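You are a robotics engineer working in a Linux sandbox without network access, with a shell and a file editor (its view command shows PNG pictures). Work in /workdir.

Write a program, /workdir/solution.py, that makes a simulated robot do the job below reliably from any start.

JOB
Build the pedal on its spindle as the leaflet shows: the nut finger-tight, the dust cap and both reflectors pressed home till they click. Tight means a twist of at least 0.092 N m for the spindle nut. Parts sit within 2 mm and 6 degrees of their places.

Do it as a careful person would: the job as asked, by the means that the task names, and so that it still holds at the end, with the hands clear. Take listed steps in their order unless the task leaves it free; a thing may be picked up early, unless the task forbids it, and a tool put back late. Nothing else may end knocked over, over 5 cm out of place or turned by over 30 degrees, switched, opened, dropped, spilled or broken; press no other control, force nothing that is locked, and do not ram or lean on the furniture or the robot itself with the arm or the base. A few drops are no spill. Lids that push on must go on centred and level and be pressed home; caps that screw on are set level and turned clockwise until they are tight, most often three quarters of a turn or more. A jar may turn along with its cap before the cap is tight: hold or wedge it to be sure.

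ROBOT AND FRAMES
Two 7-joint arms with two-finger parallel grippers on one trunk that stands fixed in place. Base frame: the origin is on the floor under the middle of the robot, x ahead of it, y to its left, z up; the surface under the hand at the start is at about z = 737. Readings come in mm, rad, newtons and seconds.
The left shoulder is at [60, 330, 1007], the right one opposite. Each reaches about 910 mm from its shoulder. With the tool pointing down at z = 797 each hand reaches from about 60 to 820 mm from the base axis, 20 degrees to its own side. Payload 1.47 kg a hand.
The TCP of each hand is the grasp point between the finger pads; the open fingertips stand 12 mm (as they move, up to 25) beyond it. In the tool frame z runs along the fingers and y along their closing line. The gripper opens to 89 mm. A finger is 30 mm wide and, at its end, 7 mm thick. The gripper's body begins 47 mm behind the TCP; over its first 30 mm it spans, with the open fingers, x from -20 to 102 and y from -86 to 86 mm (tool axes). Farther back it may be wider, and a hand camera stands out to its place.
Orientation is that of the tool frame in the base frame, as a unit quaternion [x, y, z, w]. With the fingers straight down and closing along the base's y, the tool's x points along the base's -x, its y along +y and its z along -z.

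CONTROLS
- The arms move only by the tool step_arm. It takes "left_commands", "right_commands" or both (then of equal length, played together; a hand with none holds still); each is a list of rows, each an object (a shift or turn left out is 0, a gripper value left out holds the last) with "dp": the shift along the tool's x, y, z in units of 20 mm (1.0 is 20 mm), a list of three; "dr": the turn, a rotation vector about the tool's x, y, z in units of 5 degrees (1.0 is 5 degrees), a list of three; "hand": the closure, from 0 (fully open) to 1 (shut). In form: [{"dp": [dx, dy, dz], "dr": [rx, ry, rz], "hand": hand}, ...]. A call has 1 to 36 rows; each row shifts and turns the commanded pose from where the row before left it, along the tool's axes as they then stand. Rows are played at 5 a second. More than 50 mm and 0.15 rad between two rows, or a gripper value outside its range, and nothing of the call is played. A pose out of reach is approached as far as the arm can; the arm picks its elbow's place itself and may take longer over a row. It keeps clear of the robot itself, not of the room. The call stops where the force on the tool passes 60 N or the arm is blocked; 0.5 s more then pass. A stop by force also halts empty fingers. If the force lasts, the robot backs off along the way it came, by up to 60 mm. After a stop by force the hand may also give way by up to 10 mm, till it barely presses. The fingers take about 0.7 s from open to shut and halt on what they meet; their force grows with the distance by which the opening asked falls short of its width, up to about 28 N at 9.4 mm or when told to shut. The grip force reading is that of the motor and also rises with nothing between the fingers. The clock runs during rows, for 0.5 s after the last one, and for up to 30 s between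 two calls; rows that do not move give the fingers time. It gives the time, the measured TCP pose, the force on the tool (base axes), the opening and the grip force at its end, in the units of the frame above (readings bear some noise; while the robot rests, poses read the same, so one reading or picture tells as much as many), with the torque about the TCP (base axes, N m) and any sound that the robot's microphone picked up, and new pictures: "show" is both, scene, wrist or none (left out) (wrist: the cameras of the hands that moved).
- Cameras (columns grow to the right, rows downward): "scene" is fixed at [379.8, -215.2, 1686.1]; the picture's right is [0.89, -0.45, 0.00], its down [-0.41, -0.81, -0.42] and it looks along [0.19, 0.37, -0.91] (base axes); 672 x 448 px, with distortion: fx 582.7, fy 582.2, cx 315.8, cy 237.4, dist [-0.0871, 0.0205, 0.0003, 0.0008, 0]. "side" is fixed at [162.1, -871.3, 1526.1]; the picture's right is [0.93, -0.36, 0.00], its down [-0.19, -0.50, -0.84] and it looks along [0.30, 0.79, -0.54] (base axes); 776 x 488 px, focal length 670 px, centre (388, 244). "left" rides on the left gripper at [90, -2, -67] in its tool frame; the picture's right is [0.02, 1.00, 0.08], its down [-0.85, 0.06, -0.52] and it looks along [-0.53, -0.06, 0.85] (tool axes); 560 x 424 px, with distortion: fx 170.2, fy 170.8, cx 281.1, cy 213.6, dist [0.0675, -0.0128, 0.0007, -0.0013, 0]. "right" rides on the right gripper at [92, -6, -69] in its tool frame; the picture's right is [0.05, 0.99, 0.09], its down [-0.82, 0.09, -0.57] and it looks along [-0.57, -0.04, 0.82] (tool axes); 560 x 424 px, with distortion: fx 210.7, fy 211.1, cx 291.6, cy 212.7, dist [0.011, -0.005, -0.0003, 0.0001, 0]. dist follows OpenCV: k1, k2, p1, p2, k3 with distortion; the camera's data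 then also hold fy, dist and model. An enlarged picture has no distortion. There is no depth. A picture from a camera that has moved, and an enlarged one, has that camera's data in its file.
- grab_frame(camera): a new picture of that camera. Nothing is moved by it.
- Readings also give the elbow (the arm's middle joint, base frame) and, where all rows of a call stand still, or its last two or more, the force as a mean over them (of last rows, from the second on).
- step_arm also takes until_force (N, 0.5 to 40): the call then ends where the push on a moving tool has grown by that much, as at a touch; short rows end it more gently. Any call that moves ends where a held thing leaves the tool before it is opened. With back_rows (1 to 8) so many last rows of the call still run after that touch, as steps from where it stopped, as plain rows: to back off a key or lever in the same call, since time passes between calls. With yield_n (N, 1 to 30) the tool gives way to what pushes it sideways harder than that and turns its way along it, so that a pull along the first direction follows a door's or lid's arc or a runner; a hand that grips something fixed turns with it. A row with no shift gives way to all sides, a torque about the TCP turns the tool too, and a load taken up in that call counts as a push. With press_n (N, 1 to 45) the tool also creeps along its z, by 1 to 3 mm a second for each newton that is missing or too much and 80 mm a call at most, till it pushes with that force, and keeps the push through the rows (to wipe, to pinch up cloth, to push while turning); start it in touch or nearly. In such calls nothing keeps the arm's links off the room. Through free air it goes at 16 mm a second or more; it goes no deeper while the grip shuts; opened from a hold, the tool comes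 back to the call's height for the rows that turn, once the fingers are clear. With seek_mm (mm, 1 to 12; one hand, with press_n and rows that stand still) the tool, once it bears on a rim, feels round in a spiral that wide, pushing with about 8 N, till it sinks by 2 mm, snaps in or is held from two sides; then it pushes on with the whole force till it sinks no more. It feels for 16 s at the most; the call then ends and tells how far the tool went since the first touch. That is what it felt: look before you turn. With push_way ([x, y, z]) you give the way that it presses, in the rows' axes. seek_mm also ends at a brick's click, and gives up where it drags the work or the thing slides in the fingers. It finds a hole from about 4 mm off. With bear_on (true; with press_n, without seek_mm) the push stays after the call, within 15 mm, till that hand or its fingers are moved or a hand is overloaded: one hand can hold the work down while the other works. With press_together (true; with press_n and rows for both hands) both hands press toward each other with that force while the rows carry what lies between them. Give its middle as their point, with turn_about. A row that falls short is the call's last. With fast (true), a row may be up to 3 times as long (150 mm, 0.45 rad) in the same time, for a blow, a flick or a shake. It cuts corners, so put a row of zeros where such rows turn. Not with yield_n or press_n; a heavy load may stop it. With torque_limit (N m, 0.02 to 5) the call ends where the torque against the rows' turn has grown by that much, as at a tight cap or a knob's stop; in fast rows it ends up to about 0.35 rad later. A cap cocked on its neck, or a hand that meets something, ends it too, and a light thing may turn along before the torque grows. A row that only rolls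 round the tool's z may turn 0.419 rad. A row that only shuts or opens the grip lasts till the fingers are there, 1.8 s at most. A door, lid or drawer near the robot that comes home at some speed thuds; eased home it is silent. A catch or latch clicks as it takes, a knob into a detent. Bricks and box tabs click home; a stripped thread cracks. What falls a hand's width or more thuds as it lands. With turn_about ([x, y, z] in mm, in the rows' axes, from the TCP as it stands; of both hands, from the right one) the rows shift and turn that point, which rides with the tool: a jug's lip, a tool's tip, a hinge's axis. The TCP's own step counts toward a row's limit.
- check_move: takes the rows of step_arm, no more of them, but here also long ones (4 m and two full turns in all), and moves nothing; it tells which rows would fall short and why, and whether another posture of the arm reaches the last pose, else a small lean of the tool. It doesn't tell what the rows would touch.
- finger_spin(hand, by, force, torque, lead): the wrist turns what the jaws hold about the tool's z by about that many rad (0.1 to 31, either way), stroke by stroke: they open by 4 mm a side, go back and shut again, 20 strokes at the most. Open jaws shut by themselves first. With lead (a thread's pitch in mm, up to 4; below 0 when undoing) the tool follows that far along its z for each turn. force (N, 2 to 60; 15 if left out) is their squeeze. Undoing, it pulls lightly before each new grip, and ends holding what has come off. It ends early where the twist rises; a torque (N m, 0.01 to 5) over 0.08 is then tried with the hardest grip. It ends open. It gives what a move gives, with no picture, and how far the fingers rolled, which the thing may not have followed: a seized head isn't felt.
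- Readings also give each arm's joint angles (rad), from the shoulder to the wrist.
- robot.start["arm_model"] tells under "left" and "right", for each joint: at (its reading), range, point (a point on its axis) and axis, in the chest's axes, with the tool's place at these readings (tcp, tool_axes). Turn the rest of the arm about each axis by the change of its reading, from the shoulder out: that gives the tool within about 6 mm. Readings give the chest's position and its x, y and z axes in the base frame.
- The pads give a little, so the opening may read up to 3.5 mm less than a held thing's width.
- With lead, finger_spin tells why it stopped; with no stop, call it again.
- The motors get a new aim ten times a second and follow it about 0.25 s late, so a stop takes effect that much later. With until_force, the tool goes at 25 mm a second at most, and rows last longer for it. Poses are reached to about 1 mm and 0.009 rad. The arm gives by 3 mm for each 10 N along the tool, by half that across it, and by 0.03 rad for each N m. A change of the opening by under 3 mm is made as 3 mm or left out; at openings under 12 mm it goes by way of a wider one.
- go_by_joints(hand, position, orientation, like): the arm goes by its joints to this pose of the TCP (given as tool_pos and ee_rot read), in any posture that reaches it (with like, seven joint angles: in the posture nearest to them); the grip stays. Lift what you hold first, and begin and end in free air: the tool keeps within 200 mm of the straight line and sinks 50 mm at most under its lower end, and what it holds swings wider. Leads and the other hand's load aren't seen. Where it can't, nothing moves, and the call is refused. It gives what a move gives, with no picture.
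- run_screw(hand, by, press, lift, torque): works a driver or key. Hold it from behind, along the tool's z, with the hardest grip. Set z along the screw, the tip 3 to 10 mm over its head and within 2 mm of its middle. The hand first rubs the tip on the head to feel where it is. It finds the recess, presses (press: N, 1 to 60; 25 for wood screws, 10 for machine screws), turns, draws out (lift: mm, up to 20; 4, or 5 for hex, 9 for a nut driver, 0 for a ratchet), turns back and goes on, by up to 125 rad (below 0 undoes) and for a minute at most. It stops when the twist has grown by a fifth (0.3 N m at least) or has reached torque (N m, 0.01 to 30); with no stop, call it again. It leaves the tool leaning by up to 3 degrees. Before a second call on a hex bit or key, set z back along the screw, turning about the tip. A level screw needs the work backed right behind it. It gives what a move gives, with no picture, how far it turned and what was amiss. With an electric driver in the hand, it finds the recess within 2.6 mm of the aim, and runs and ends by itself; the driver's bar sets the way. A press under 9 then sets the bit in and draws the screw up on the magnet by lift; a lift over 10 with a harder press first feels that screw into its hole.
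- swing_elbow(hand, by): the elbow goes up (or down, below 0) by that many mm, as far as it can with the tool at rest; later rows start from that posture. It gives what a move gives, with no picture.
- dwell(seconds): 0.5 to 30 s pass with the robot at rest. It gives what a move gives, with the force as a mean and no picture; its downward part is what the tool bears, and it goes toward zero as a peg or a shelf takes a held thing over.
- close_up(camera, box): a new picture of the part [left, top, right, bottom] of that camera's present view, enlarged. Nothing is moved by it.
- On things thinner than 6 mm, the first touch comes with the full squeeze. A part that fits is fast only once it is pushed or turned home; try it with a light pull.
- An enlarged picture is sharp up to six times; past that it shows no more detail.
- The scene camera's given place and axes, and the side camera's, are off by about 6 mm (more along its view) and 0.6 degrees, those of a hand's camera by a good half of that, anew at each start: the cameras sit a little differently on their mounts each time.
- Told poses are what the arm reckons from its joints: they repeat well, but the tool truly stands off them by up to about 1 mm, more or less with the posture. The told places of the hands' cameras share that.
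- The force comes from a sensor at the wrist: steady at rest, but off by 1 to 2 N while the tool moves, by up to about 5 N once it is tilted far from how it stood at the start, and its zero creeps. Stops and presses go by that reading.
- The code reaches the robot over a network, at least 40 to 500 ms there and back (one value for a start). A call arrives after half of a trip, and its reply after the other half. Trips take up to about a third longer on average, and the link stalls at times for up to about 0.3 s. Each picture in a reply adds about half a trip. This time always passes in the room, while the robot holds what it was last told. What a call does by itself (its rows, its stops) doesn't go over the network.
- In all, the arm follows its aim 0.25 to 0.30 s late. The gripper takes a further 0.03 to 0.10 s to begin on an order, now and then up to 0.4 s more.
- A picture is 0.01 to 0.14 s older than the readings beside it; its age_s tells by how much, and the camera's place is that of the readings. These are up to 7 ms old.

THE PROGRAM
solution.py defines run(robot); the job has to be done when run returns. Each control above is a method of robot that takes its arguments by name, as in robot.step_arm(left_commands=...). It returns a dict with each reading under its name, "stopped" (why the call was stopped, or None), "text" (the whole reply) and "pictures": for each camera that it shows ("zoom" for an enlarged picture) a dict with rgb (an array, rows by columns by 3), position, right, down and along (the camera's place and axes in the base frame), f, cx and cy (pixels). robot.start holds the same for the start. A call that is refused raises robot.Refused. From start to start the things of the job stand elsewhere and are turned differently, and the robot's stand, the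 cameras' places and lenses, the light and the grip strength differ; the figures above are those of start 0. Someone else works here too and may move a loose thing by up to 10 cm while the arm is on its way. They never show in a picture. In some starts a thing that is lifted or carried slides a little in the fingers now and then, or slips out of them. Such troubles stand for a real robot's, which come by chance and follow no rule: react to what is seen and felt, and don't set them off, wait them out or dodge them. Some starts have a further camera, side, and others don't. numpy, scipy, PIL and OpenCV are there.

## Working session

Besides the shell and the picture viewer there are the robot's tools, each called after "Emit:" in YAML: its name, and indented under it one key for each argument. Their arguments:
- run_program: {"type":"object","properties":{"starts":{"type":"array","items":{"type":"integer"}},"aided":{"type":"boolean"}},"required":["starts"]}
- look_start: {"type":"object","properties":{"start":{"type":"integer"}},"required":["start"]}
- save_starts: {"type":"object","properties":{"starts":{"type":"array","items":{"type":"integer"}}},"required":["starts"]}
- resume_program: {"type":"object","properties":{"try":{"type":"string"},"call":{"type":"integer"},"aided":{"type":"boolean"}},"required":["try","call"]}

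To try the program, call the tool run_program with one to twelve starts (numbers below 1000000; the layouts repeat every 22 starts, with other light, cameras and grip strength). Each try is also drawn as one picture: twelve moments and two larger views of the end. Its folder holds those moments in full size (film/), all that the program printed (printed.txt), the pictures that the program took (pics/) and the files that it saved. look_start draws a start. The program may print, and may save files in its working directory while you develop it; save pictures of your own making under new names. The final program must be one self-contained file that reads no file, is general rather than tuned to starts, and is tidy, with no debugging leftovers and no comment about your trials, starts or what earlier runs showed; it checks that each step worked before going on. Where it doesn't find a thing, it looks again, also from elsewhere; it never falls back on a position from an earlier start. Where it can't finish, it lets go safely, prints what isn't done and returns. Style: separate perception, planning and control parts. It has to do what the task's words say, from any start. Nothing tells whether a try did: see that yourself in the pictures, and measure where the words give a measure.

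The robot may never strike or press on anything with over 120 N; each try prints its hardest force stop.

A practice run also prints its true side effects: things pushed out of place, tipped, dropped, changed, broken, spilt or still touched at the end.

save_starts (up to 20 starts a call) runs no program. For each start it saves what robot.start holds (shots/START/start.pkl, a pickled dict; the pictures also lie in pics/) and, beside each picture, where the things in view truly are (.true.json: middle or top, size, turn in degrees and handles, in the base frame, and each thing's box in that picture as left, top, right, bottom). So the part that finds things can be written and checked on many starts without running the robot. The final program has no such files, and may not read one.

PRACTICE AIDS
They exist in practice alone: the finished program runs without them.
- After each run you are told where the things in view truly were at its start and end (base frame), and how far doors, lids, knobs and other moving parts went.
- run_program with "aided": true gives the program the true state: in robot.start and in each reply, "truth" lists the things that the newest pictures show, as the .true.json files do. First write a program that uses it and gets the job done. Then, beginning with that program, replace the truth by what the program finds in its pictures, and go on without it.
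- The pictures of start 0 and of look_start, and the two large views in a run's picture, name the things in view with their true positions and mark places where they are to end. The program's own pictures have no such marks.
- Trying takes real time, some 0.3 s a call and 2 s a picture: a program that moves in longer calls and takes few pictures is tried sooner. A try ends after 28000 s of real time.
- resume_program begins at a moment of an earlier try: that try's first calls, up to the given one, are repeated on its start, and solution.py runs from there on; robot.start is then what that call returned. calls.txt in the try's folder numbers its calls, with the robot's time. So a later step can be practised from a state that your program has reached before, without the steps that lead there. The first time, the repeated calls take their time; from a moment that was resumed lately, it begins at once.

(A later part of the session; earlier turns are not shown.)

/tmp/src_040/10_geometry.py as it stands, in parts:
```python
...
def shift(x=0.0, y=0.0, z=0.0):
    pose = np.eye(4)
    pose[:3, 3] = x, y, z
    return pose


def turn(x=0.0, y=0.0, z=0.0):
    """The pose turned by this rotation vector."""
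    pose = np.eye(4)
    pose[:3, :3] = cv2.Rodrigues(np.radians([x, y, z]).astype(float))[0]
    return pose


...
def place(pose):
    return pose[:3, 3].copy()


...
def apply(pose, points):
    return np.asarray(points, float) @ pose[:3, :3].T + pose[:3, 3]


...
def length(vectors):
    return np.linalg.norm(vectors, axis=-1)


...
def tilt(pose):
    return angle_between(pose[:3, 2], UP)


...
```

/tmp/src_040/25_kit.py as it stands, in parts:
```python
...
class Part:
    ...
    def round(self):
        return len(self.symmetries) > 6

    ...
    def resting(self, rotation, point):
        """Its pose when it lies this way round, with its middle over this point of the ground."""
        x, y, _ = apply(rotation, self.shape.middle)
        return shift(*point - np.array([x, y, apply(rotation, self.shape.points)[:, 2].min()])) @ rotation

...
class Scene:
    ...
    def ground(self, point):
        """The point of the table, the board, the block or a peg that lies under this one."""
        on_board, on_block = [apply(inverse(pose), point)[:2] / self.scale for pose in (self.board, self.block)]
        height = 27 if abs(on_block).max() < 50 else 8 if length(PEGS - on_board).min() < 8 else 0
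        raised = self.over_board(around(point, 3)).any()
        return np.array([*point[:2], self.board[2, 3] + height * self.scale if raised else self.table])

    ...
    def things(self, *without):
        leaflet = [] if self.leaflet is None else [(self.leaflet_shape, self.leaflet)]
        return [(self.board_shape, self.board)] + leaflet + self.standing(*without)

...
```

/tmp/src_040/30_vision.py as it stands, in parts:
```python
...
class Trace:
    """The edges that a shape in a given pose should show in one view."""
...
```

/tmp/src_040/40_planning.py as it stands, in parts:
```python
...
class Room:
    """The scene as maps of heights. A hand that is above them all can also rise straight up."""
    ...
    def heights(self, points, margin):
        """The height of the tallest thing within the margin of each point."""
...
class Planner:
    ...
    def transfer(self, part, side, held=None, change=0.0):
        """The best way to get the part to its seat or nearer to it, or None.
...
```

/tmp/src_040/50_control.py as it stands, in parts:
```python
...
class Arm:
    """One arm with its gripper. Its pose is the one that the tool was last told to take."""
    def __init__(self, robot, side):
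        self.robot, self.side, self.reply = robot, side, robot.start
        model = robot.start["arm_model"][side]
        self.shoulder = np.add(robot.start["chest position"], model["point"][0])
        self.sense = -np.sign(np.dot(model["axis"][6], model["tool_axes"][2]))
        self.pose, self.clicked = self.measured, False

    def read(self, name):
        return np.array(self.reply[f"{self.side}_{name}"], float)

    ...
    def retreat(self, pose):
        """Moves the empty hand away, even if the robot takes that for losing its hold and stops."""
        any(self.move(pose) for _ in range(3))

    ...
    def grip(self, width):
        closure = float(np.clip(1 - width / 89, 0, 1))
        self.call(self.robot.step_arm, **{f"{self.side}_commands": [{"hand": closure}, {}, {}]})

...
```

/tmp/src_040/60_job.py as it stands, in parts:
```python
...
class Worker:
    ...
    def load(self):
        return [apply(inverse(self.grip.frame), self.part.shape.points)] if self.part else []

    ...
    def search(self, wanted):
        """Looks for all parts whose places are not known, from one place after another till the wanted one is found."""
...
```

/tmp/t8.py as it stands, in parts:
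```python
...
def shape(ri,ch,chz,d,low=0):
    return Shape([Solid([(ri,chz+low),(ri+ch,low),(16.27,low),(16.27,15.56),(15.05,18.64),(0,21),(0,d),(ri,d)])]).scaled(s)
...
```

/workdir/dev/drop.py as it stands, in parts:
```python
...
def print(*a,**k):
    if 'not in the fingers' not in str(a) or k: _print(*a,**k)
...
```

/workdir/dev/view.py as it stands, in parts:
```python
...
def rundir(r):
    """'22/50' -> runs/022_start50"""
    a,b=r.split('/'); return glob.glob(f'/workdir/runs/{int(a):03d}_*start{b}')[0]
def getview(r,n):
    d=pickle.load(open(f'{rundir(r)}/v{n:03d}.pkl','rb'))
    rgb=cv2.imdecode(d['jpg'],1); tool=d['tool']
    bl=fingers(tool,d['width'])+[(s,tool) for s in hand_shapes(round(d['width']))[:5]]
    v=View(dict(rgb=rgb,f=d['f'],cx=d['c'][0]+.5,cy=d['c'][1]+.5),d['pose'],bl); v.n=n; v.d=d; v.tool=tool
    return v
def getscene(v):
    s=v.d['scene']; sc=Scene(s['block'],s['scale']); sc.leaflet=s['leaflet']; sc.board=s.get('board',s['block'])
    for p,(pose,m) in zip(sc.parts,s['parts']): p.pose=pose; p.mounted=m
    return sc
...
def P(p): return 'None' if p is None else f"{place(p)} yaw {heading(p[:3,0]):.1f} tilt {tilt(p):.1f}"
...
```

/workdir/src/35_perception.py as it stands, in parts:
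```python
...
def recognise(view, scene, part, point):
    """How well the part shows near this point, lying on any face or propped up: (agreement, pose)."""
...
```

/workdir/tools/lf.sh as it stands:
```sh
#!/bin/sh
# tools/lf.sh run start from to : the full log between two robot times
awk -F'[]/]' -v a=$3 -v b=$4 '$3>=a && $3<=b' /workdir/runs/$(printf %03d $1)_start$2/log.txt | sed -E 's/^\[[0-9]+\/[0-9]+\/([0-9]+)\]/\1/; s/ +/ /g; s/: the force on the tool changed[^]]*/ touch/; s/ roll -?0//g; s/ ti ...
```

```bash
cd /workdir && python3 dev/view.py 3 520 41/151:44,45,-46,-47,-48,-60 && tools/lf.sh 41 151 380 420 && tail -5 runs/041_start151/calls.txt
```

```text
383 UNWIND right [ -3. -8. 28. 108. -1. 70. 24.]
392 loose body True [ 640.74 -126.67 787.81] [ 640.74 -126.67 749.8 ] yaw 159.5 table 738.7 v38:0.79 v39:0.78 =0.77 t0.1 v38:0.79 v39:0.78 =0.77 t0.1 v38:0.61 v39:0.65 =0.62 t179.6 v38:0.68 v39:0.65 =0.62 t179.3 g0.924/0.924 
392 transfer body right cost 1.1 w 29 pick [ 639. -127. 835.] face 179 lean 5 end [639. 17. 872.] face -152 lean 5 h 0.0 foot [-5.94 0. 84.99]
418 work_free True -4.1:-1 -8.0:0 w 29.6
418 transfer body right cost 0.3 w 29 end [639. 17. 872.] face -152 lean 5 h 0.0 foot [-5.94 0. 84.99]
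488 601.3 s close_up
489 604.5 s step_arm
490 606.7 s step_arm
491 608.2 s step_arm
492 610.0 s step_arm
```

View /tmp/a.png

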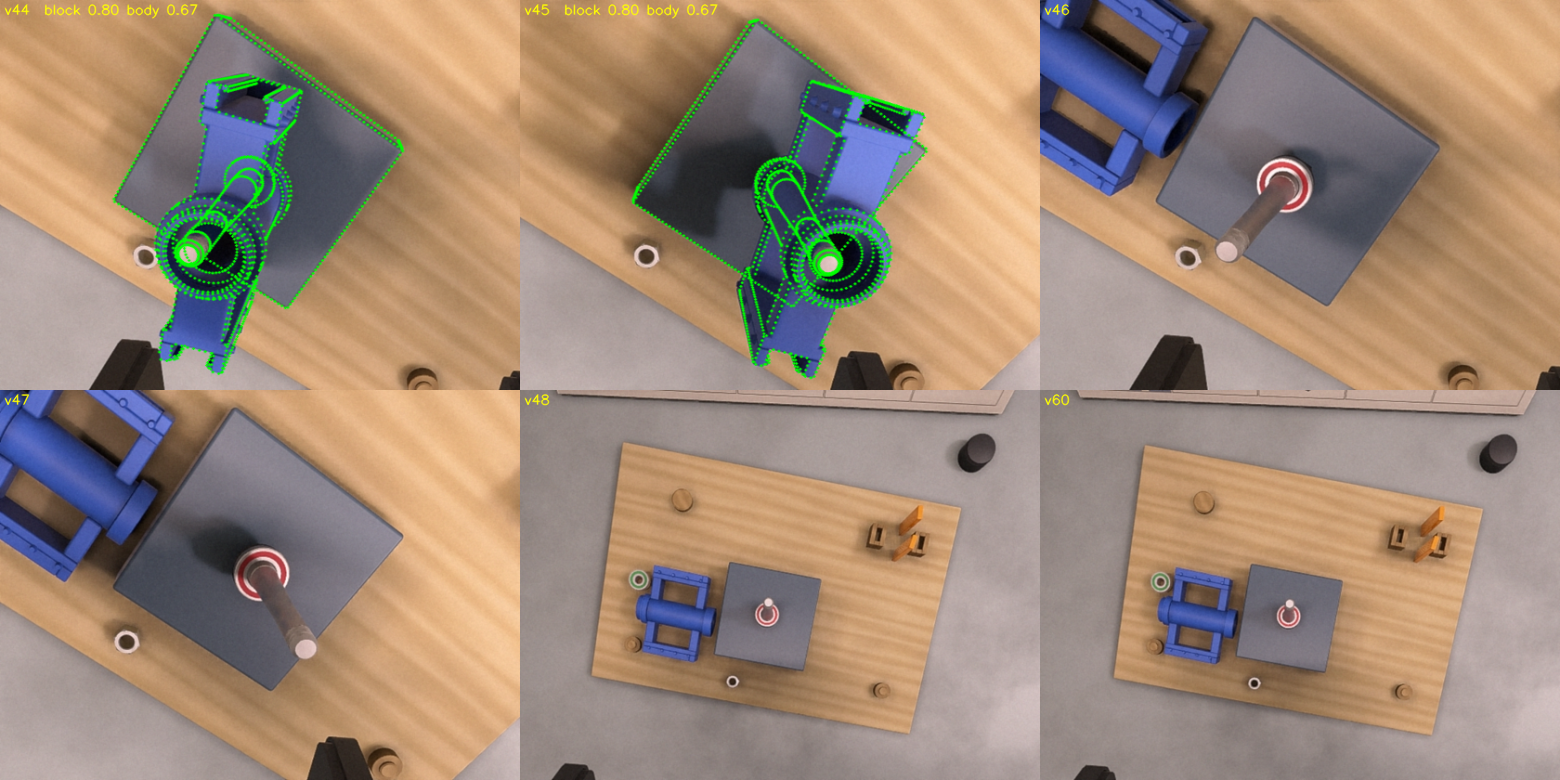

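```bash
cd /workdir && ls runs/041_start151 | grep -v '^v' ; ls runs/041_start151/film; awk '$2>=500 && $2<=520' runs/041_start151/calls.txt; grep -n "reply" runs/041_start151/log.txt | tail
```

```text
calls.txt
film
film.png
fits.pkl
log.txt
pics
printed.txt
solution.py
00_0s.png
01_24s.png
02_62s.png
03_85s.png
04_108s.png
05_155s.png
06_192s.png
07_266s.png
08_329s.png
09_410s.png
10_570s.png
11_610s.png
428 500.3 s step_arm
429 501.1 s step_arm
430 502.7 s step_arm
431 503.5 s step_arm
432 505.4 s step_arm
433 506.3 s step_arm
434 508.1 s step_arm
435 510.9 s step_arm
436 512.5 s step_arm
437 514.5 s step_arm
438 514.6 s close_up
439 516.5 s step_arm
440 516.6 s close_up
```

View /workdir/runs/041_start151/film.png

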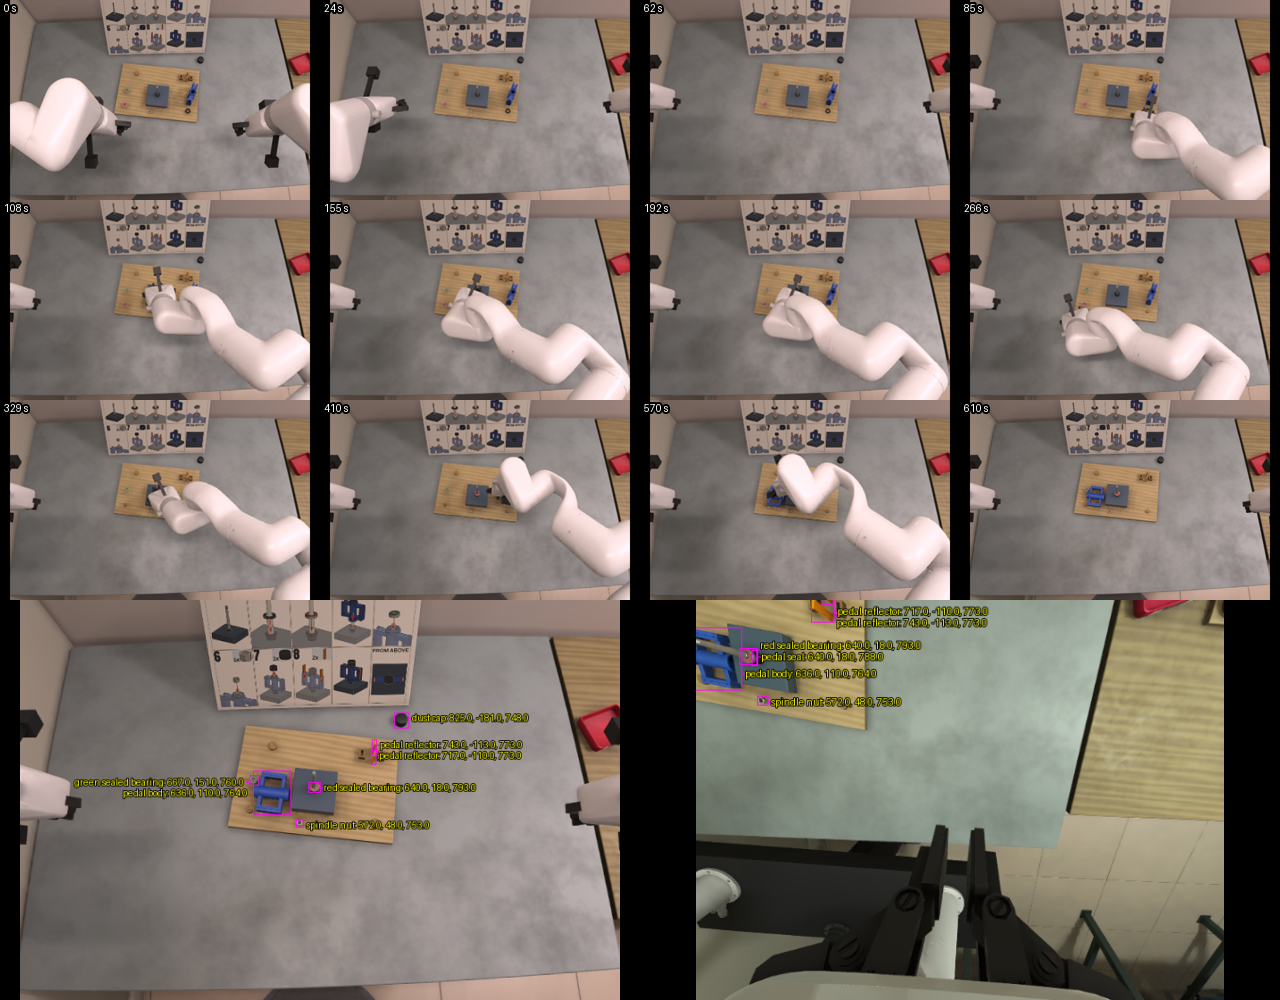

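```bash
cd /workdir && cat > dev/_probe.py <<'EOF'

from PIL import Image
def run(robot):
    arm = Arm(robot, "right")
    def snap(n):
        p = robot.close_up(camera="right", box=[200,190,400,342])["pictures"]["zoom"]
        Image.fromarray(p["rgb"]).save(f"s{n}.png")
        r = robot.grab_frame(camera="right")
        print(n, place(arm.measured), arm.width, arm.force, [(t['name'],t['centre'],t['tilt']) for t in r.get('truth',[]) if 'body' in t['name']])
    snap(0)
    arm.retreat(shift(z=4) @ arm.pose); snap(1)
    arm.grip(arm.width + 8); snap(2)
    arm.retreat(shift(z=20) @ arm.pose); snap(3)
    arm.retreat(shift(z=60) @ arm.pose); snap(4)
EOF
sed -i 's/model = robot.start\["arm_model"\]\[side\]/model = robot.start["arm_model"][side]/' src/50_control.py; cat tools/state.py | head -40; tools/build.sh dev/_probe.py
```

```text
"""tools/state.py run/start view seated_count [side]: writes dev/_state.py, which restores the scene as it was at that view"""
import sys
exec(open('/workdir/dev/view.py').read().split("if __name__")[0])
r,n,k=sys.argv[1],int(sys.argv[2]),int(sys.argv[3]); mounts={}
for i in range(1,len(glob.glob(rundir(r)+'/v*.pkl'))+1):
    d=pickle.load(open(f'{rundir(r)}/v{i:03d}.pkl','rb')); mounts[d['side']]=(inverse(d['tool'])@d['pose']).tolist()
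    if i==n: s=d['scene']; side=d['side']
l=lambda p:None if p is None else p.tolist()
open('/workdir/dev/_state.py','w').write(f'''
def _restore(robot):
    b=Builder(robot); A=lambda p:None if p is None else np.array(p)
    b.scene=sc=Scene(A({l(s['block'])}),{s['scale']}); sc.leaflet=A({l(s['leaflet'])}); sc.board=A({l(s.get('board',s['block']))})
    for i,(p,(pose,m)) in enumerate(zip(sc.parts,{[(l(p),m) for p,m in s['parts']]})):
        p.pose=A(pose); p.mounted=m; p.seated=p.locked=i<{k}
    for side,m in {mounts}.items(): b.cameras[side].mount=A(m); b.cameras[side].calibrated=True
    b.planner=Planner(sc,{{side:arm.shoulder for side,arm in b.arms.items()}}); b.arm=b.arms[{side!r}]
    return b
def run(robot):
    b=_restore(_Spy(robot))
    try:
        for p in b.scene.parts[{k}:{sys.argv[4] if len(sys.argv)>4 else 8}]: b.fit(p); print(p.name,'fitted')
    except Setback as e: print('stopped',e)
    b.withdraw()
''')
2198 solution.py
```

Emit:
resume_program:
  try: "041_start151"
  call: 432
  aided: true

```text
start 151: the program ran to its end; ended at 514 s after 14 calls; force stops 0; side effects: pedal body is still touched; picture: runs/042_start151/film.png
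truly, at the start (base frame, mm): pedal seal middle [574.0, -113.0, 758.0], turned -88.0 degrees; red sealed bearing middle [599.0, 155.0, 759.0], turned 73.0 degrees; pedal body middle [639.0, -127.0, 787.0], turned 160.0 degrees; green sealed bearing middle [665.0, 149.0, 760.0], turned -96.0 degrees; spindle nut middle [571.0, 47.0, 753.0], turned 160.0 degrees; dust cap middle [825.0, -181.0, 748.0], turned -125.0 degrees; pedal reflector middle [715.0, -111.0, 773.0], turned 77.0 degrees; pedal reflector middle [741.0, -114.0, 773.0], turned 93.0 degrees; spindle block middle [638.0, 17.0, 811.0], turned -96.0 degrees; pedal board middle [666.0, 14.0, 750.0], turned -96.0 degrees
truly, at the end (base frame, mm): pedal seal middle [640.0, 18.0, 788.0], turned -66.0 degrees; red sealed bearing middle [640.0, 18.0, 793.0], turned 73.0 degrees; pedal body middle [641.0, 18.0, 910.0], turned -169.0 degrees; green sealed bearing middle [666.0, 150.0, 760.0], turned -96.0 degrees; spindle nut middle [572.0, 48.0, 753.0], turned 160.0 degrees; dust cap middle [825.0, -181.0, 748.0], turned -125.0 degrees; pedal reflector middle [717.0, -110.0, 773.0], turned 77.0 degrees; pedal reflector middle [743.0, -113.0, 773.0], turned 92.0 degrees; spindle block middle [640.0, 18.0, 811.0], turned -96.0 degrees; pedal board middle [667.0, 15.0, 750.0], turned -96.0 degrees; pedal leaflet middle [959.0, 27.0, 880.0], turned -88.0 degrees
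0 [649.7  21.8 887.9] 12.9 [ 1.4  1.9 -0.4] [('pedal body', [641.0, 19.0, 825.0], 2)]
1 [649.9  21.3 888.1] 12.9 [ 2.8  3.8 -5.3] [('pedal body', [641.0, 18.0, 825.0], 2)]
2 [649.9  21.3 887.8] 21.7 [ 0.2  1.3 -1.2] [('pedal body', [641.0, 18.0, 826.0], 2)]
3 [649.4  21.2 911.9] 21.7 [ 0.4  0.6 -1. ] [('pedal body', [641.0, 18.0, 849.0], 1)]
4 [649.7  20.8 972.8] 21.7 [ 0.4  0.1 -0.9] [('pedal body', [641.0, 18.0, 910.0], 1)]
```

```bash
cd /workdir/runs/042_start151 && python3 -c "
from PIL import Image
ims=[Image.open(f's{i}.png') for i in (0,2,4)]
w,h=ims[0].size
o=Image.new('RGB',(w*3,h))
for i,m in enumerate(ims): o.paste(m,(i*w,0))
o.thumbnail((1600,900)); o.save('/tmp/a.png')"
```

```text
(no output)
```

View /tmp/a.png

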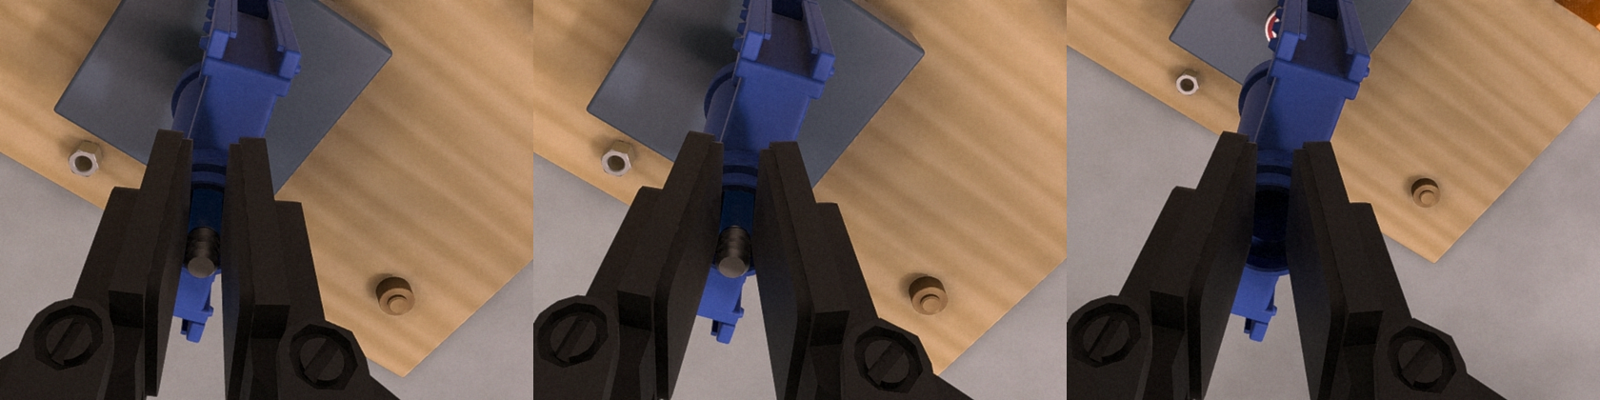

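```bash
cd /workdir && python3 - <<'EOF'
import glob,re
for f in sorted(glob.glob('runs/0[34][0-9]_start*/log.txt')):
    if int(f[5:8])<38: continue
    L=open(f).read().split('\n'); on=False; out=[]
    for l in L:
        if re.search(r'touch body \w+ cost \S+ w 0 ',l):
            on=True; lean=re.search(r'lean (\S+)',l).group(1)
        elif re.search(r'\] (touch|transfer)',l): on=False
        if on and '] fixture' in l:
            m=re.search(r'body \[(.*?)\]',l); out.append('H'+m.group(1).split()[-1])
        if on and '] press' in l:
            m=re.search(r'press \[(.*?)\] (\S+) (.*) w',l)
            st=re.findall(r'(-?\d+\.\d):(-?\d+)',m.group(3))
            # force just before the largest jump
            j=max(range(1,len(st)),key=lambda i:float(st[i][0])-float(st[i-1][0])) if len(st)>1 else 0
            out.append(f"L{lean} F{m.group(1).split()[1]}:{float(m.group(2))-float(st[0][0]):.1f}(jump {float(st[j][0])-float(st[j-1][0]):.1f}@{st[j-1][1]})")
    if out: print(f[5:-8],' '.join(out)[:260])
EOF
```

```text
038_start110 H0.34
038_start111 H0.17
038_start112 H8.78 L10 F14.:11.8(jump 7.4@1) L10 F14.:0.4(jump 0.1@5) L10 F30.:0.6(jump 0.3@13) H8.78 H0.68
038_start122 H8.75 L-0 F14.:8.7(jump 8.7@7) L-0 F14.:0.1(jump 0.1@13) L-0 F30.:0.2(jump 0.3@8) H0.38
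038_start124 H0.27
038_start125 H8.88 L10 F14.:1.3(jump 0.5@2) L10 F14.:1.4(jump 0.5@2) L10 F30.:2.2(jump 0.8@2) H0.27
038_start127 H8.96 L10 F14.:2.1(jump 0.8@11) L10 F22.:1.9(jump 0.9@10) L10 F30.:10.2(jump 8.2@3) H0.48
038_start129 H0.27
038_start97 H8.08 L10 F14.:0.8(jump 0.4@3) L10 F14.:0.5(jump 0.4@3) L10 F30.:2.0(jump 1.0@21) H0.43
039_start112 H2.06 L10 F14.:0.9(jump 0.4@8) L10 F30.:1.5(jump 0.4@28) H1.09
039_start113 H1.27
039_start114 H0.89
039_start115 H0.26
039_start116 H0.57
039_start117 H0.28
039_start118 H8.67 L-0 F14.:0.1(jump 0.1@6) L-0 F22.:8.8(jump 8.3@9) L-0 F30.:0.8(jump 0.4@6) H-0.55
039_start119 H0.21
039_start121 H2.08 L-0 F14.:0.7(jump 0.4@10) L-0 F22.:0.6(jump 0.2@17) L-0 F30.:0.6(jump 0.3@21) L-0 F30.:0.5(jump 0.2@11) H0.38
039_start123 H10.08 L-0 F14.:9.5(jump 8.9@10) L-0 F30.:1.1(jump 0.7@27) H0.54
039_start141 H0.31
039_start97 H0.36
040_start114 H0.78
040_start126 H0.45
040_start128 H0.84
040_start134 H0.43
040_start135 H0.28
040_start137 H9.03 L10 F14.:1.3(jump 0.6@7) L10 F22.:10.3(jump 5.3@7) L10 F30.:1.1(jump 0.3@3) H0.3
040_start138 H0.55
040_start139 H8.76 L-0 F14.:0.0(jump 0.1@8) L-0 F22.:10.0(jump 8.5@4) L-0 F30.:0.4(jump 0.2@28) H0.18
040_start140 H2.08 H1.89 L-0 F14.:0.4(jump 0.3@9) L-0 F30.:0.9(jump 0.4@17) H1.08
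040_start143 H0.41
040_start145 H0.28
040_start97 H-0.17
041_start146 H8.24 L10 F14.:1.5(jump 0.6@15) L10 F14.:6.9(jump 6.3@2) L10 F30.:1.6(jump 0.4@6) H-0.13
041_start147 H0.73
041_start149 H8.57 L10 F14.:1.4(jump 0.6@10) L10 F22.:3.1(jump 1.4@16) L10 F30.:1.0(jump 0.4@3) H0.31
041_start151 H8.23 L10 F14.:1.6(jump 0.7@8) L10 F22.:9.9(jump 8.3@2) L10 F30.:3.0(jump 1.8@26) H8.23 H8.23 H8.23 H8.23 H8.23
041_start154 H1.61 L-0 F14.:1.4(jump 0.5@8) L-0 F30.:0.7(jump 0.2@7) H0.48
041_start155 H0.25
041_start158 H9.43 L-0 F14.:1.5(jump 0.5@1) L-0 F22.:8.6(jump 8.1@7) L-0 F30.:0.1(jump 0.2@13) H0.4
041_start163 H-0.07
041_start164 H-0.03
041_start166 H0.14
041_start167 H1.91 L-0 F14.:0.7(jump 0.4@4) L-0 F30.:0.2(jump 0.2@18) H0.72
041_start176 H0.29
```

```bash
cd /workdir && for s in 147 149 167 166 176 163 164; do echo == $s; grep SETBACK runs/041_start$s/log.txt | sed -E 's/^\[[0-9]+\/[0-9]+\///'; done; grep -h "recognise nut\|loose nut" runs/041_start147/log.txt | sed -E 's/ +/ /g' | cut -c1-170;  grep -h "recognise nut\|loose nut" runs/041_start149/log.txt | sed -E 's/ +/ /g' | cut -c1-170; grep -h "recognise nut\|loose nut" runs/040_start143/log.txt | sed -E 's/ +/ /g' | cut -c1-170 | head -8
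```

```text
== 147
722] SETBACK it could not be taken from where it was last seen
732] SETBACK it could not be taken from where it was last seen
1288] SETBACK it did not go on
== 149
909] SETBACK it could not be taken from where it was last seen
== 167
1063] SETBACK it did not come away in the fingers
1087] SETBACK it could not be taken from where it was last seen
== 166
528] SETBACK it did not come away in the fingers
555] SETBACK it did not come away in the fingers
584] SETBACK it has turned in the fingers
== 176
1086] SETBACK it did not go on
1206] SETBACK it did not go on
1211] SETBACK the first reflector is not in the fingers
1258] SETBACK the first reflector is not in the fingers
1398] SETBACK it could not be taken from where it was last seen
== 163
1124] SETBACK the dust cap is not in the fingers
== 164
462] SETBACK the body is not in the fingers
[66/16/43] recognise nut [802. -14.63 764.41] -> 0.74 [805.18 -14.09 749.41] yaw 6.8 tilt 0.0 v17:0.74 v17:0.74 
[811/95/722] loose nut False [799.99 -18.72 754.25] [799.99 -18.72 749.75] yaw 6.8 tilt 0.0 table 749.8 v64:0.08 v65:0.21 =-0.01 t2.9 
[821/97/732] recognise nut [810.8 36.69 764.75] -> 0.64 [816.47 40.18 749.75] yaw 6.6 tilt 0.0 v71:0.66 v71:0.64 
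[822/98/732] recognise nut [827.6 171.89 764.75] -> 0.41 [833.07 173.8 756.6 ] yaw 128.4 tilt 90.0 v72:0.41 v72:0.41 
[824/99/732] recognise nut [ 559.2 -195.71 764.75] -> 0.43 [ 559.84 -207.87 769.65] yaw 20.6 tilt 0.0 v73:0.44 v73:0.43 v73:0.39 v73:0.42 
[828/100/732] recognise nut [ 770. -238.91 764.75] -> 0.36 [ 763.24 -231.26 768.57] yaw 3.5 tilt 90.0 v74:0.34 v74:0.36 v74:0.41 v74:0.41 
[845/105/754] recognise nut [809.2 42.38 764.75] -> 0.76 [813.98 40.6 749.75] yaw 6.7 tilt 0.0 v80:0.76 v80:0.76 
[853/105/771] loose nut True [814.88 38.93 754.17] [814.88 38.93 749.66] yaw 6.7 tilt 0.0 table 749.7 v81:0.77 v82:0.78 =0.77 t0.8 
[93/17/46] recognise nut [776.4 98.96 746.92] -> 0.58 [775.05 98.45 743.37] yaw -11.3 tilt 0.0 v17:0.58 v17:0.58 
[99/18/46] recognise nut [612.8 155.76 746.92] -> 0.44 [608.47 151.82 750.19] yaw 80.6 tilt 90.0 v18:0.44 v18:0.44 v18:0.30 v18:0.41 
[106/20/46] recognise nut [ 763.6 -155.84 746.92] -> 0.77 [ 747.89 -149.33 750.16] yaw 83.3 tilt 75.8 v19:0.52 v19:0.53 v19:0.35 v19:0.77 
[1160/116/920] recognise nut [782.8 98.61 747.67] -> 0.56 [780.28 96.54 744.27] yaw -9.3 tilt 0.0 v75:0.56 v75:0.56 
[1162/117/920] recognise nut [ 590.4 -150.59 747.67] -> 0.44 [ 587.63 -163.96 752.01] yaw 31.4 tilt 0.0 v76:0.38 v76:0.44 v76:0.31 v76:0.39 
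[1165/118/920] recognise nut [ 776.4 -246.59 747.67] -> 0.37 [ 770.69 -247.48 750.85] yaw 168.0 tilt 90.0 v77:0.35 v77:0.37 v77:0.30 v77:0.30 
[1167/119/920] recognise nut [617.2 153.01 747.67] -> 0.38 [613.35 146.71 750.77] yaw 77.9 tilt 90.0 v78:0.40 v78:0.38 v78:0.35 v78:0.41 
[1178/121/938] recognise nut [779.6 100.21 747.67] -> 0.56 [777.63 101.48 744.27] yaw -12.2 tilt 0.0 v84:0.55 v84:0.56 
[1180/122/938] recognise nut [614.4 161.81 747.67] -> 0.35 [610.48 157.71 750.87] yaw 78.0 tilt 90.0 v85:0.40 v85:0.35 v85:0.39 v85:0.42 
[1183/123/938] recognise nut [866.8 155.41 747.67] -> 0.6 [882.24 153.89 739.39] yaw -9.5 tilt 90.0 v86:0.61 v86:0.60 v86:0.50 v86:0.42 
[1185/125/938] recognise nut [ 760.4 -143.39 747.67] -> 0.33 [ 753.85 -148.37 750.65] yaw 120.3 tilt 90.0 v87:0.33 v87:0.33 v87:0.41 v87:0.36 
[1195/127/955] recognise nut [783.6 98.61 747.67] -> 0.61 [779.92 95.21 744.27] yaw 46.3 tilt 0.0 v93:0.61 v93:0.61 
[1199/128/955] recognise nut [ 777.2 -248.19 747.67] -> 0.47 [ 771.26 -242.32 750.83] yaw -10.3 tilt 90.0 v94:0.48 v94:0.47 v94:0.43 v94:0.41 
[1203/129/955] recognise nut [ 538.4 -194.59 747.67] -> 0.38 [ 542.73 -201.63 750.68] yaw 167.4 tilt 90.0 v95:0.38 v95:0.38 v95:0.40 v95:0.40 
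[1204/129/955] recognise nut [778.8 85.81 747.67] -> 0.59 [779.91 95.32 744.27] yaw 47.5 tilt 0.0 v96:0.59 v96:0.59 
[1216/131/981] loose nut True [779.9 99.46 746.63] [779.9 99.46 742.25] yaw 48.0 tilt 0.0 table 730.6 v97:0.85 v98:0.78 =0.76 t0.6 
[86/16/49] recognise nut [766. 87.13 765.74] -> 0.61 [764.64 88.51 762.17] yaw 22.1 tilt 0.0 v17:0.62 v17:0.61 
[87/17/49] recognise nut [573.6 219.13 765.74] -> 0.31 [572.15 215.67 768.82] yaw 65.0 tilt 90.0 v18:0.28 v18:0.31 v18:0.25 v18:0.38 
[89/17/49] recognise nut [768.4 100.73 765.74] -> 0.37 [761.01 93.52 768.43] yaw 16.1 tilt 90.0 v19:0.36 v19:0.37 
[91/18/49] recognise nut [592. 85.53 765.74] -> 0.63 [584.98 69.75 794.15] yaw 167.1 tilt 90.0 v20:0.66 v20:0.63 v20:0.20 v20:0.26 
[1183/117/1111] loose nut False [588.38 74.83 791.09] [587.4 70.54 791.09] yaw 167.1 tilt 90.0 table 747.4 v75:0.21 v76:0.30 =0.15 t89.5 
[1198/120/1124] recognise nut [769.2 90.95 762.43] -> 0.57 [767.71 89.15 759.11] yaw 20.8 tilt 0.0 v82:0.58 v82:0.57 
[1202/121/1124] recognise nut [684.4 -96.65 762.43] -> 0.64 [ 667.55 -104.85 765.49] yaw 71.2 tilt 90.0 v83:0.62 v83:0.64 v83:0.29 v83:0.31 
[1208/122/1124] recognise nut [758.8 82.15 762.43] -> 0.56 [767.74 89.18 759.11] yaw 20.8 tilt 0.0 v84:0.57 v84:0.56 v84:0.52 v84:0.57 
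```

```bash
cd /workdir && cat dev/view.py && tools/lf.sh 41 147 732 800 | grep -v recognise; python3 dev/view.py 4 400 41/149:19,86,17,75 40/143:20,83,82,85
```

```text
import sys,glob,pickle,time,os
os.environ['OMP_NUM_THREADS']='1'
exec(''.join(open(f).read() for f in sorted(glob.glob('/workdir/src/*.py'))))
from PIL import Image
np.set_printoptions(precision=2,suppress=True,linewidth=200)
def rundir(r):
    """'22/50' -> runs/022_start50"""
    a,b=r.split('/'); return glob.glob(f'/workdir/runs/{int(a):03d}_*start{b}')[0]
def getview(r,n):
    d=pickle.load(open(f'{rundir(r)}/v{n:03d}.pkl','rb'))
    rgb=cv2.imdecode(d['jpg'],1); tool=d['tool']
    bl=fingers(tool,d['width'])+[(s,tool) for s in hand_shapes(round(d['width']))[:5]]
    v=View(dict(rgb=rgb,f=d['f'],cx=d['c'][0]+.5,cy=d['c'][1]+.5),d['pose'],bl); v.n=n; v.d=d; v.tool=tool
    return v
def getscene(v):
    s=v.d['scene']; sc=Scene(s['block'],s['scale']); sc.leaflet=s['leaflet']; sc.board=s.get('board',s['block'])
    for p,(pose,m) in zip(sc.parts,s['parts']): p.pose=pose; p.mounted=m
    return sc
def overlay(v,items,size=None,text=''):
    im=v.rgb.astype(np.uint8).copy()
    for sh,pose in items:
        for p in Trace(v,sh,pose).drawn()[1]: cv2.circle(im,tuple(np.round(p*16).astype(int)),14,(0,255,0),-1,cv2.LINE_AA,4)
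    if size: im=cv2.resize(im,(size,size*3//4),interpolation=cv2.INTER_AREA)
    cv2.putText(im,f'v{v.n} {text}',(4,14),0,.45,(255,255,0),1,cv2.LINE_AA)
    return im
def sheet(ims,cols,out='/tmp/a.png'):
    ims=list(ims)
    while len(ims)%cols: ims.append(ims[0]*0)
    Image.fromarray(np.vstack([np.hstack(ims[i:i+cols]) for i in range(0,len(ims),cols)])).save(out)
def P(p): return 'None' if p is None else f"{place(p)} yaw {heading(p[:3,0]):.1f} tilt {tilt(p):.1f}"
if __name__=='__main__':
    # view.py cols width run/start:n,n,n ...   (negative n: no overlay)
    cols,size=int(sys.argv[1]),int(sys.argv[2]); ims=[]
    for a in sys.argv[3:]:
        r,ns=a.split(':'); F=pickle.load(open(rundir(r)+'/fits.pkl','rb'))
        for n in map(int,ns.split(',')):
            v=getview(r,abs(n)); items=[]; t=''
            if n>0 and v.d['scene']:
                sc=getscene(v); S={p.name:p.shape for p in sc.parts}; S['block']=sc.block_shape
                for k,(pose,s) in F.get(n,{}).items(): items.append((S[k],pose)); t+=f' {k[:6]} {s:.2f}'
            ims.append(overlay(v,items,size,t))
    sheet(ims,cols)
732 track [607.08 -61.62 761.69] yaw 2.9 [606.98 -61.23 761.69] yaw 2.7 v66:0.92 v66:0.53
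732 transfer nut None
732 SETBACK it could not be taken from where it was last seen
754 track [604.57 -59.16 761.69] yaw 2.1 [605.56 -60.55 761.69] yaw 2.6 v75:0.78 v75:0.52
754 transfer nut left cost 12.1 w 13 pick [810. 40. 781.] face -173 lean 37 end [603. -58. 923.] face 138 lean 37 h 7.5 foot [-15.88 -0. 27.45]
771 loose nut True [814.88 38.93 754.17] [814.88 38.93 749.66] yaw 6.7 table 749.7 v81:0.77 v82:0.78 =0.77 t0.8 
771 transfer nut left cost 12.2 w 13 pick [811. 38. 781.] face -173 lean 37 end [603. -59. 923.] face 138 lean 37 h 7.5 foot [-15.88 -0. 27.45]
785 work_free True -7.5:-1(0,-1) -10.4:0(0,-1) w 12.9
785 transfer nut left cost 4.9 w 13 end [603. -59. 923.] face 138 lean 37 h 7.5 foot [-15.88 -0. 27.45]
794 fixture True [606.09 -61.87 761.24] yaw 2.6 body [0. 0. 0.] yaw 90.2 v83:0.89 v84:0.91 =0.85 t0.2 v83:0.82 v84:0.81 =0.77 t0.1 g0.995/0.995
794 held d(tool) [-0.73 -0.02 0.47] rot [ 0.28 0.55 -0.53] v85:0.74
800 held d(tool) [ 0.05 0.01 -0.06] rot [-0.1 0.07 0.16] v86:0.65
```

View /tmp/a.png

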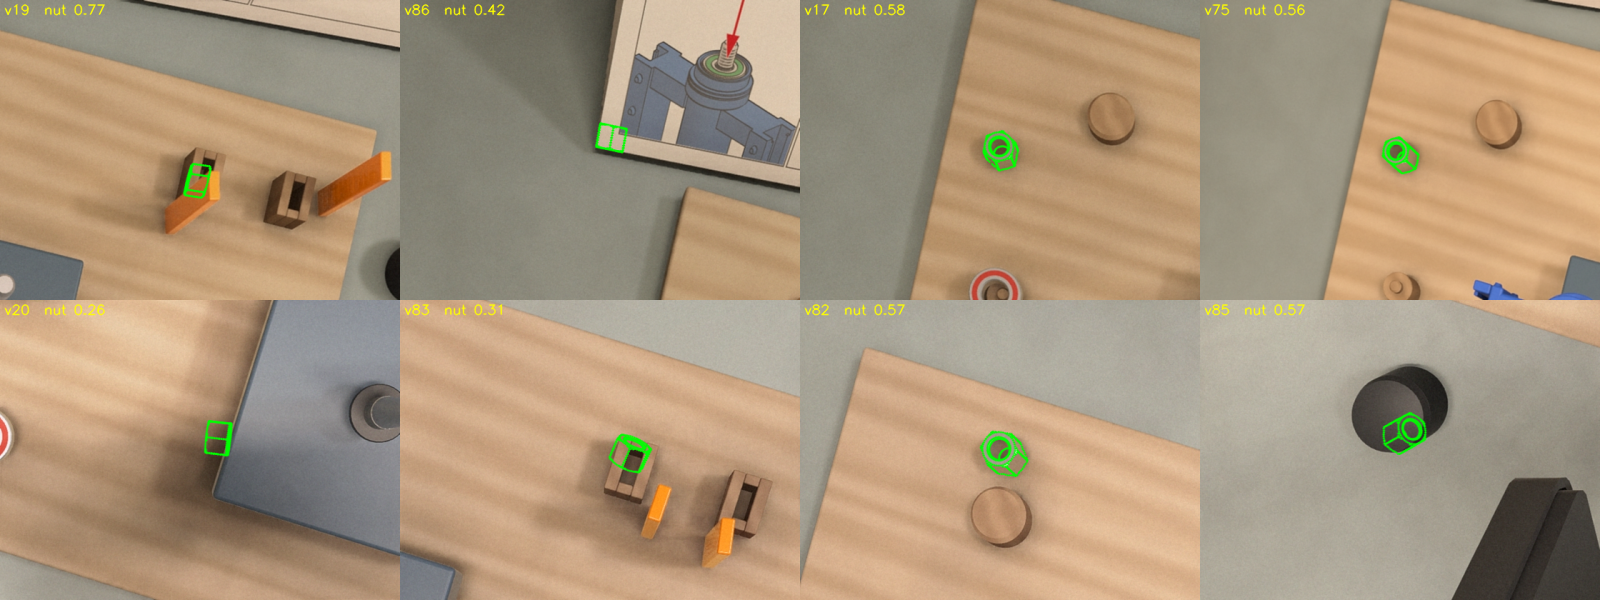

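```bash
cd /workdir && cat > dev/reccheck.py <<'EOF'
"""dev/reccheck.py RUN/START...: replays every recognise call, with the visible share and whether it was right"""
exec(open('/workdir/dev/view.py').read().split("if __name__")[0])
import re
from multiprocessing import Pool
def one(r):
    L=open(rundir(r)+'/log.txt').read().split('\n'); out=[]
    for i,l in enumerate(L):
        m=re.search(r'recognise ([a-z ]+) \[(.*?)\] -> (\S+) \[(.*?)\].*? v(\d+):',l)
        if not m: continue
        name=m.group(1); v=getview(r,int(m.group(5))); sc=getscene(v); part=next(p for p in sc.parts if p.name==name)
        pt=np.array(m.group(2).split(),float); s,pose=recognise(v,sc,part,pt); mid=apply(pose,part.shape.middle)
        key='reflector' if 'refl' in name else name
        good=[np.array(x.split(),float) for x in re.findall(r'loose [a-z ]*'+key+r' True \[(.*?)\]','\n'.join(L))]
        d=min([length((g-mid)[:2]) for g in good]+[999])
        share=Trace(v,part.shape,pose,sc.things(part.shape)[1:]).weights.sum()/max(Trace(v,part.shape,pose).weights.sum(),1e-6)
        out.append((name,r,v.n,float(m.group(3)),round(s,2),round(share,2),round(d),round(tilt(pose))))
    return out
if __name__=='__main__':
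    R=sum(Pool(os.cpu_count()).map(one,sys.argv[1:]),[]); pickle.dump(R,open('/tmp/rec.pkl','wb'))
EOF
nproc; time python3 dev/reccheck.py $(ls -d runs/04[01]_* | sed -E 's/runs\/0([0-9]+)_start/\1\//')
python3 - <<'EOF'
import pickle
R=pickle.load(open('/tmp/rec.pkl','rb'))
for n in sorted({r[0] for r in R}):
    T=[r for r in R if r[0]==n and r[6]<12 and r[4]>.4]; F=[r for r in R if r[0]==n and r[6]>=12 and r[4]>.44]
    print(n,'true',len(T),'min score',sorted(r[4] for r in T)[:6],'min share',sorted((float(r[5]),r[4]) for r in T)[:5])
    print('   false',[(r[1],r[2],r[4],float(r[5]),r[7]) for r in F])
EOF
```

```text
2
body true 30 min score [0.44, 0.64, 0.64, 0.68, 0.77, 0.77] min share [(1.0, 0.44), (1.0, 0.64), (1.0, 0.64), (1.0, 0.68), (1.0, 0.77)]
   false []
dust cap true 24 min score [0.77, 0.81, 0.87, 0.89, 0.89, 0.9] min share [(1.0, 0.77), (1.0, 0.81), (1.0, 0.87), (1.0, 0.89), (1.0, 0.89)]
   false [('40/128', 13, 0.88, 1.0, 0), ('40/135', 13, 0.95, 1.0, 0), ('41/151', 13, 0.91, 1.0, 0)]
first reflector true 25 min score [0.81, 0.83, 0.83, 0.83, 0.84, 0.84] min share [(0.77, 0.9), (0.79, 0.91), (0.85, 0.87), (0.85, 0.91), (0.88, 0.91)]
   false [('40/135', 11, 0.91, 1.0, 0), ('41/151', 11, 0.85, 1.0, 0)]
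green bearing true 22 min score [0.92, 0.92, 0.93, 0.93, 0.94, 0.95] min share [(0.94, 0.93), (0.94, 0.94), (0.94, 0.95), (0.94, 0.95), (0.94, 0.96)]
   false [('40/135', 16, 0.96, 0.94, 0), ('41/151', 16, 0.94, 1.0, 0)]
nut true 33 min score [0.57, 0.58, 0.58, 0.59, 0.6, 0.6] min share [(1.0, 0.57), (1.0, 0.58), (1.0, 0.58), (1.0, 0.59), (1.0, 0.6)]
   false [('40/135', 17, 0.88, 1.0, 0), ('40/143', 20, 0.64, 1.0, 90), ('40/143', 83, 0.64, 0.19, 90), ('40/143', 85, 0.51, 0.46, 90), ('41/147', 17, 0.74, 1.0, 0), ('41/149', 18, 0.45, 1.0, 90), ('41/149', 19, 0.65, 0.25, 75), ('41/149', 76, 0.45, 1.0, 0), ('41/149', 86, 0.6, 0.84, 90), ('41/149', 94, 0.46, 1.0, 90), ('41/151', 17, 0.94, 1.0, 0), ('41/164', 21, 0.54, 0.74, 90)]
red bearing true 24 min score [0.89, 0.89, 0.91, 0.92, 0.94, 0.94] min share [(0.96, 0.89), (0.97, 0.96), (0.97, 0.97), (0.98, 0.89), (0.98, 0.91)]
   false []
seal true 24 min score [0.85, 0.86, 0.86, 0.88, 0.88, 0.89] min share [(0.95, 0.92), (0.98, 0.89), (1.0, 0.85), (1.0, 0.86), (1.0, 0.86)]
   false []
second reflector true 23 min score [0.72, 0.79, 0.79, 0.79, 0.79, 0.8] min share [(0.69, 0.89), (0.83, 0.91), (0.84, 0.87), (0.88, 0.83), (0.89, 0.87)]
   false [('40/135', 12, 0.82, 1.0, 0), ('41/151', 12, 0.79, 1.0, 0)]
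real	2m44.763s
user	5m17.272s
sys	0m0.626s
```

```bash
cd /workdir && cat > /tmp/reach.py <<'EOF'
exec(open('/workdir/dev/view.py').read().split("if __name__")[0])
from multiprocessing import Pool
v=getview(sys.argv[1],int(sys.argv[2])); sc=getscene(v); part=sc.parts[int(sys.argv[3])]
pl=Planner(sc,{'left':np.array([60,330,1007.]),'right':np.array([60,-330,1007.])})
print(P(sc.block),P(sc.leaflet))
xs=range(380,881,30); ys=range(330,-331,-30)
def f(a):
    x,y=a; rng=np.random.default_rng(x*1000+y+5000)
    g=sc.ground(np.array([x,y,sc.table])); part.pose=part.resting(turn(z=rng.uniform(0,360)),g)
    room=Room(sc,part)
    if room.heights(g[None],part.shape.radius if not part.keyed else 8)[0]>g[2]+2: return '  #'
    p=pl.transfer(part,'left')
    return '  X' if p is None else f'{p.cost:3.0f}'
R=Pool(os.cpu_count()).map(f,[(x,y) for x in xs for y in ys])
print('    ',''.join(f'{y//10:3d}' for y in ys))
for i,x in list(enumerate(xs))[::-1]: print(x,'',''.join(R[i*len(ys):(i+1)*len(ys)]))
EOF
time python3 /tmp/reach.py 41/147 71 4
```

```text
[606.98 -61.23 761.69] yaw 2.7 tilt 0.0 [837.72 -67.34 749.75] yaw 3.2 tilt 0.0
      33 30 27 24 21 18 15 12  9  6  3  0 -3 -6 -9-12-15-18-21-24-27-30-33
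860    6  6  6  7  9 18  #  #  #  #  #  #  #  #  #  #  #  #  #  #  #  X  5
830    5  5  5  5  6  9  #  #  #  #  #  #  #  #  #  #  #  X  X  X 17  4  4
800    3  3  3  3  4  5  7  6  7  7  7  6  5  4  4  4  4  3  3  3  4  3  2
770    3  3  3  3  3  3  4  6  6  6  #  #  #  #  3  3  3  4  5  3  3  2  2
740    2  2  2  2  2  2  4  3  3  3  4  4  4  3  3  4  6  X  #  3  3  3  2
710    2  2  2  2  2  2  3  2  3  #  3  4  4  5  4  6  #  X  #  2  3  2  2
680    2  2  2  2  2  2  3  2  2  3  4  6  6  6  5  5  5  3  2  2  3  2  2
650    2  2  2  2  2  2  3  2  2  2  5  5  5  5  5  5  4  3  2  2  3  2  2
620    2  2  2  2  2  2  3  2  #  4  5  6  #  #  #  #  5  3  2  2  3  2  2
590    2  2  2  2  2  2  3  2  3  4  4  6  #  #  X  #  5  3  2  2  3  2  2
560    2  2  2  2  2  2  2  2  #  4  4  6  5  6  5  #  4  3  #  3  3  2  2
530    2  2  2  2  2  2  2  2  # 13  #  5  5  7  5  5  3  2  2  2  3  2  2
500    2  2  2  2  2  2  2  2  2  3  #  #  #  # 15  5  4  4  4  3  2  2  2
470    3  3  3  3  2  2  2  2  2  2  2  2  2  2  2  2  2  2  2  2  2  2  2
440    4  4  4  3  3  2  2  2  2  2  2  2  2  2  2  2  2  2  3  3  3  3  3
410    5  5  5  4  3  2  2  2  2  2  2  2  2  2  2  2  2  2  3  3  3  3  4
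380    6  6  6  4  3  2  2  2  2  2  2  2  2  2  2  2  2  2  4  4  4  4  5
real	1m25.292s
user	2m34.811s
sys	0m1.093s
```

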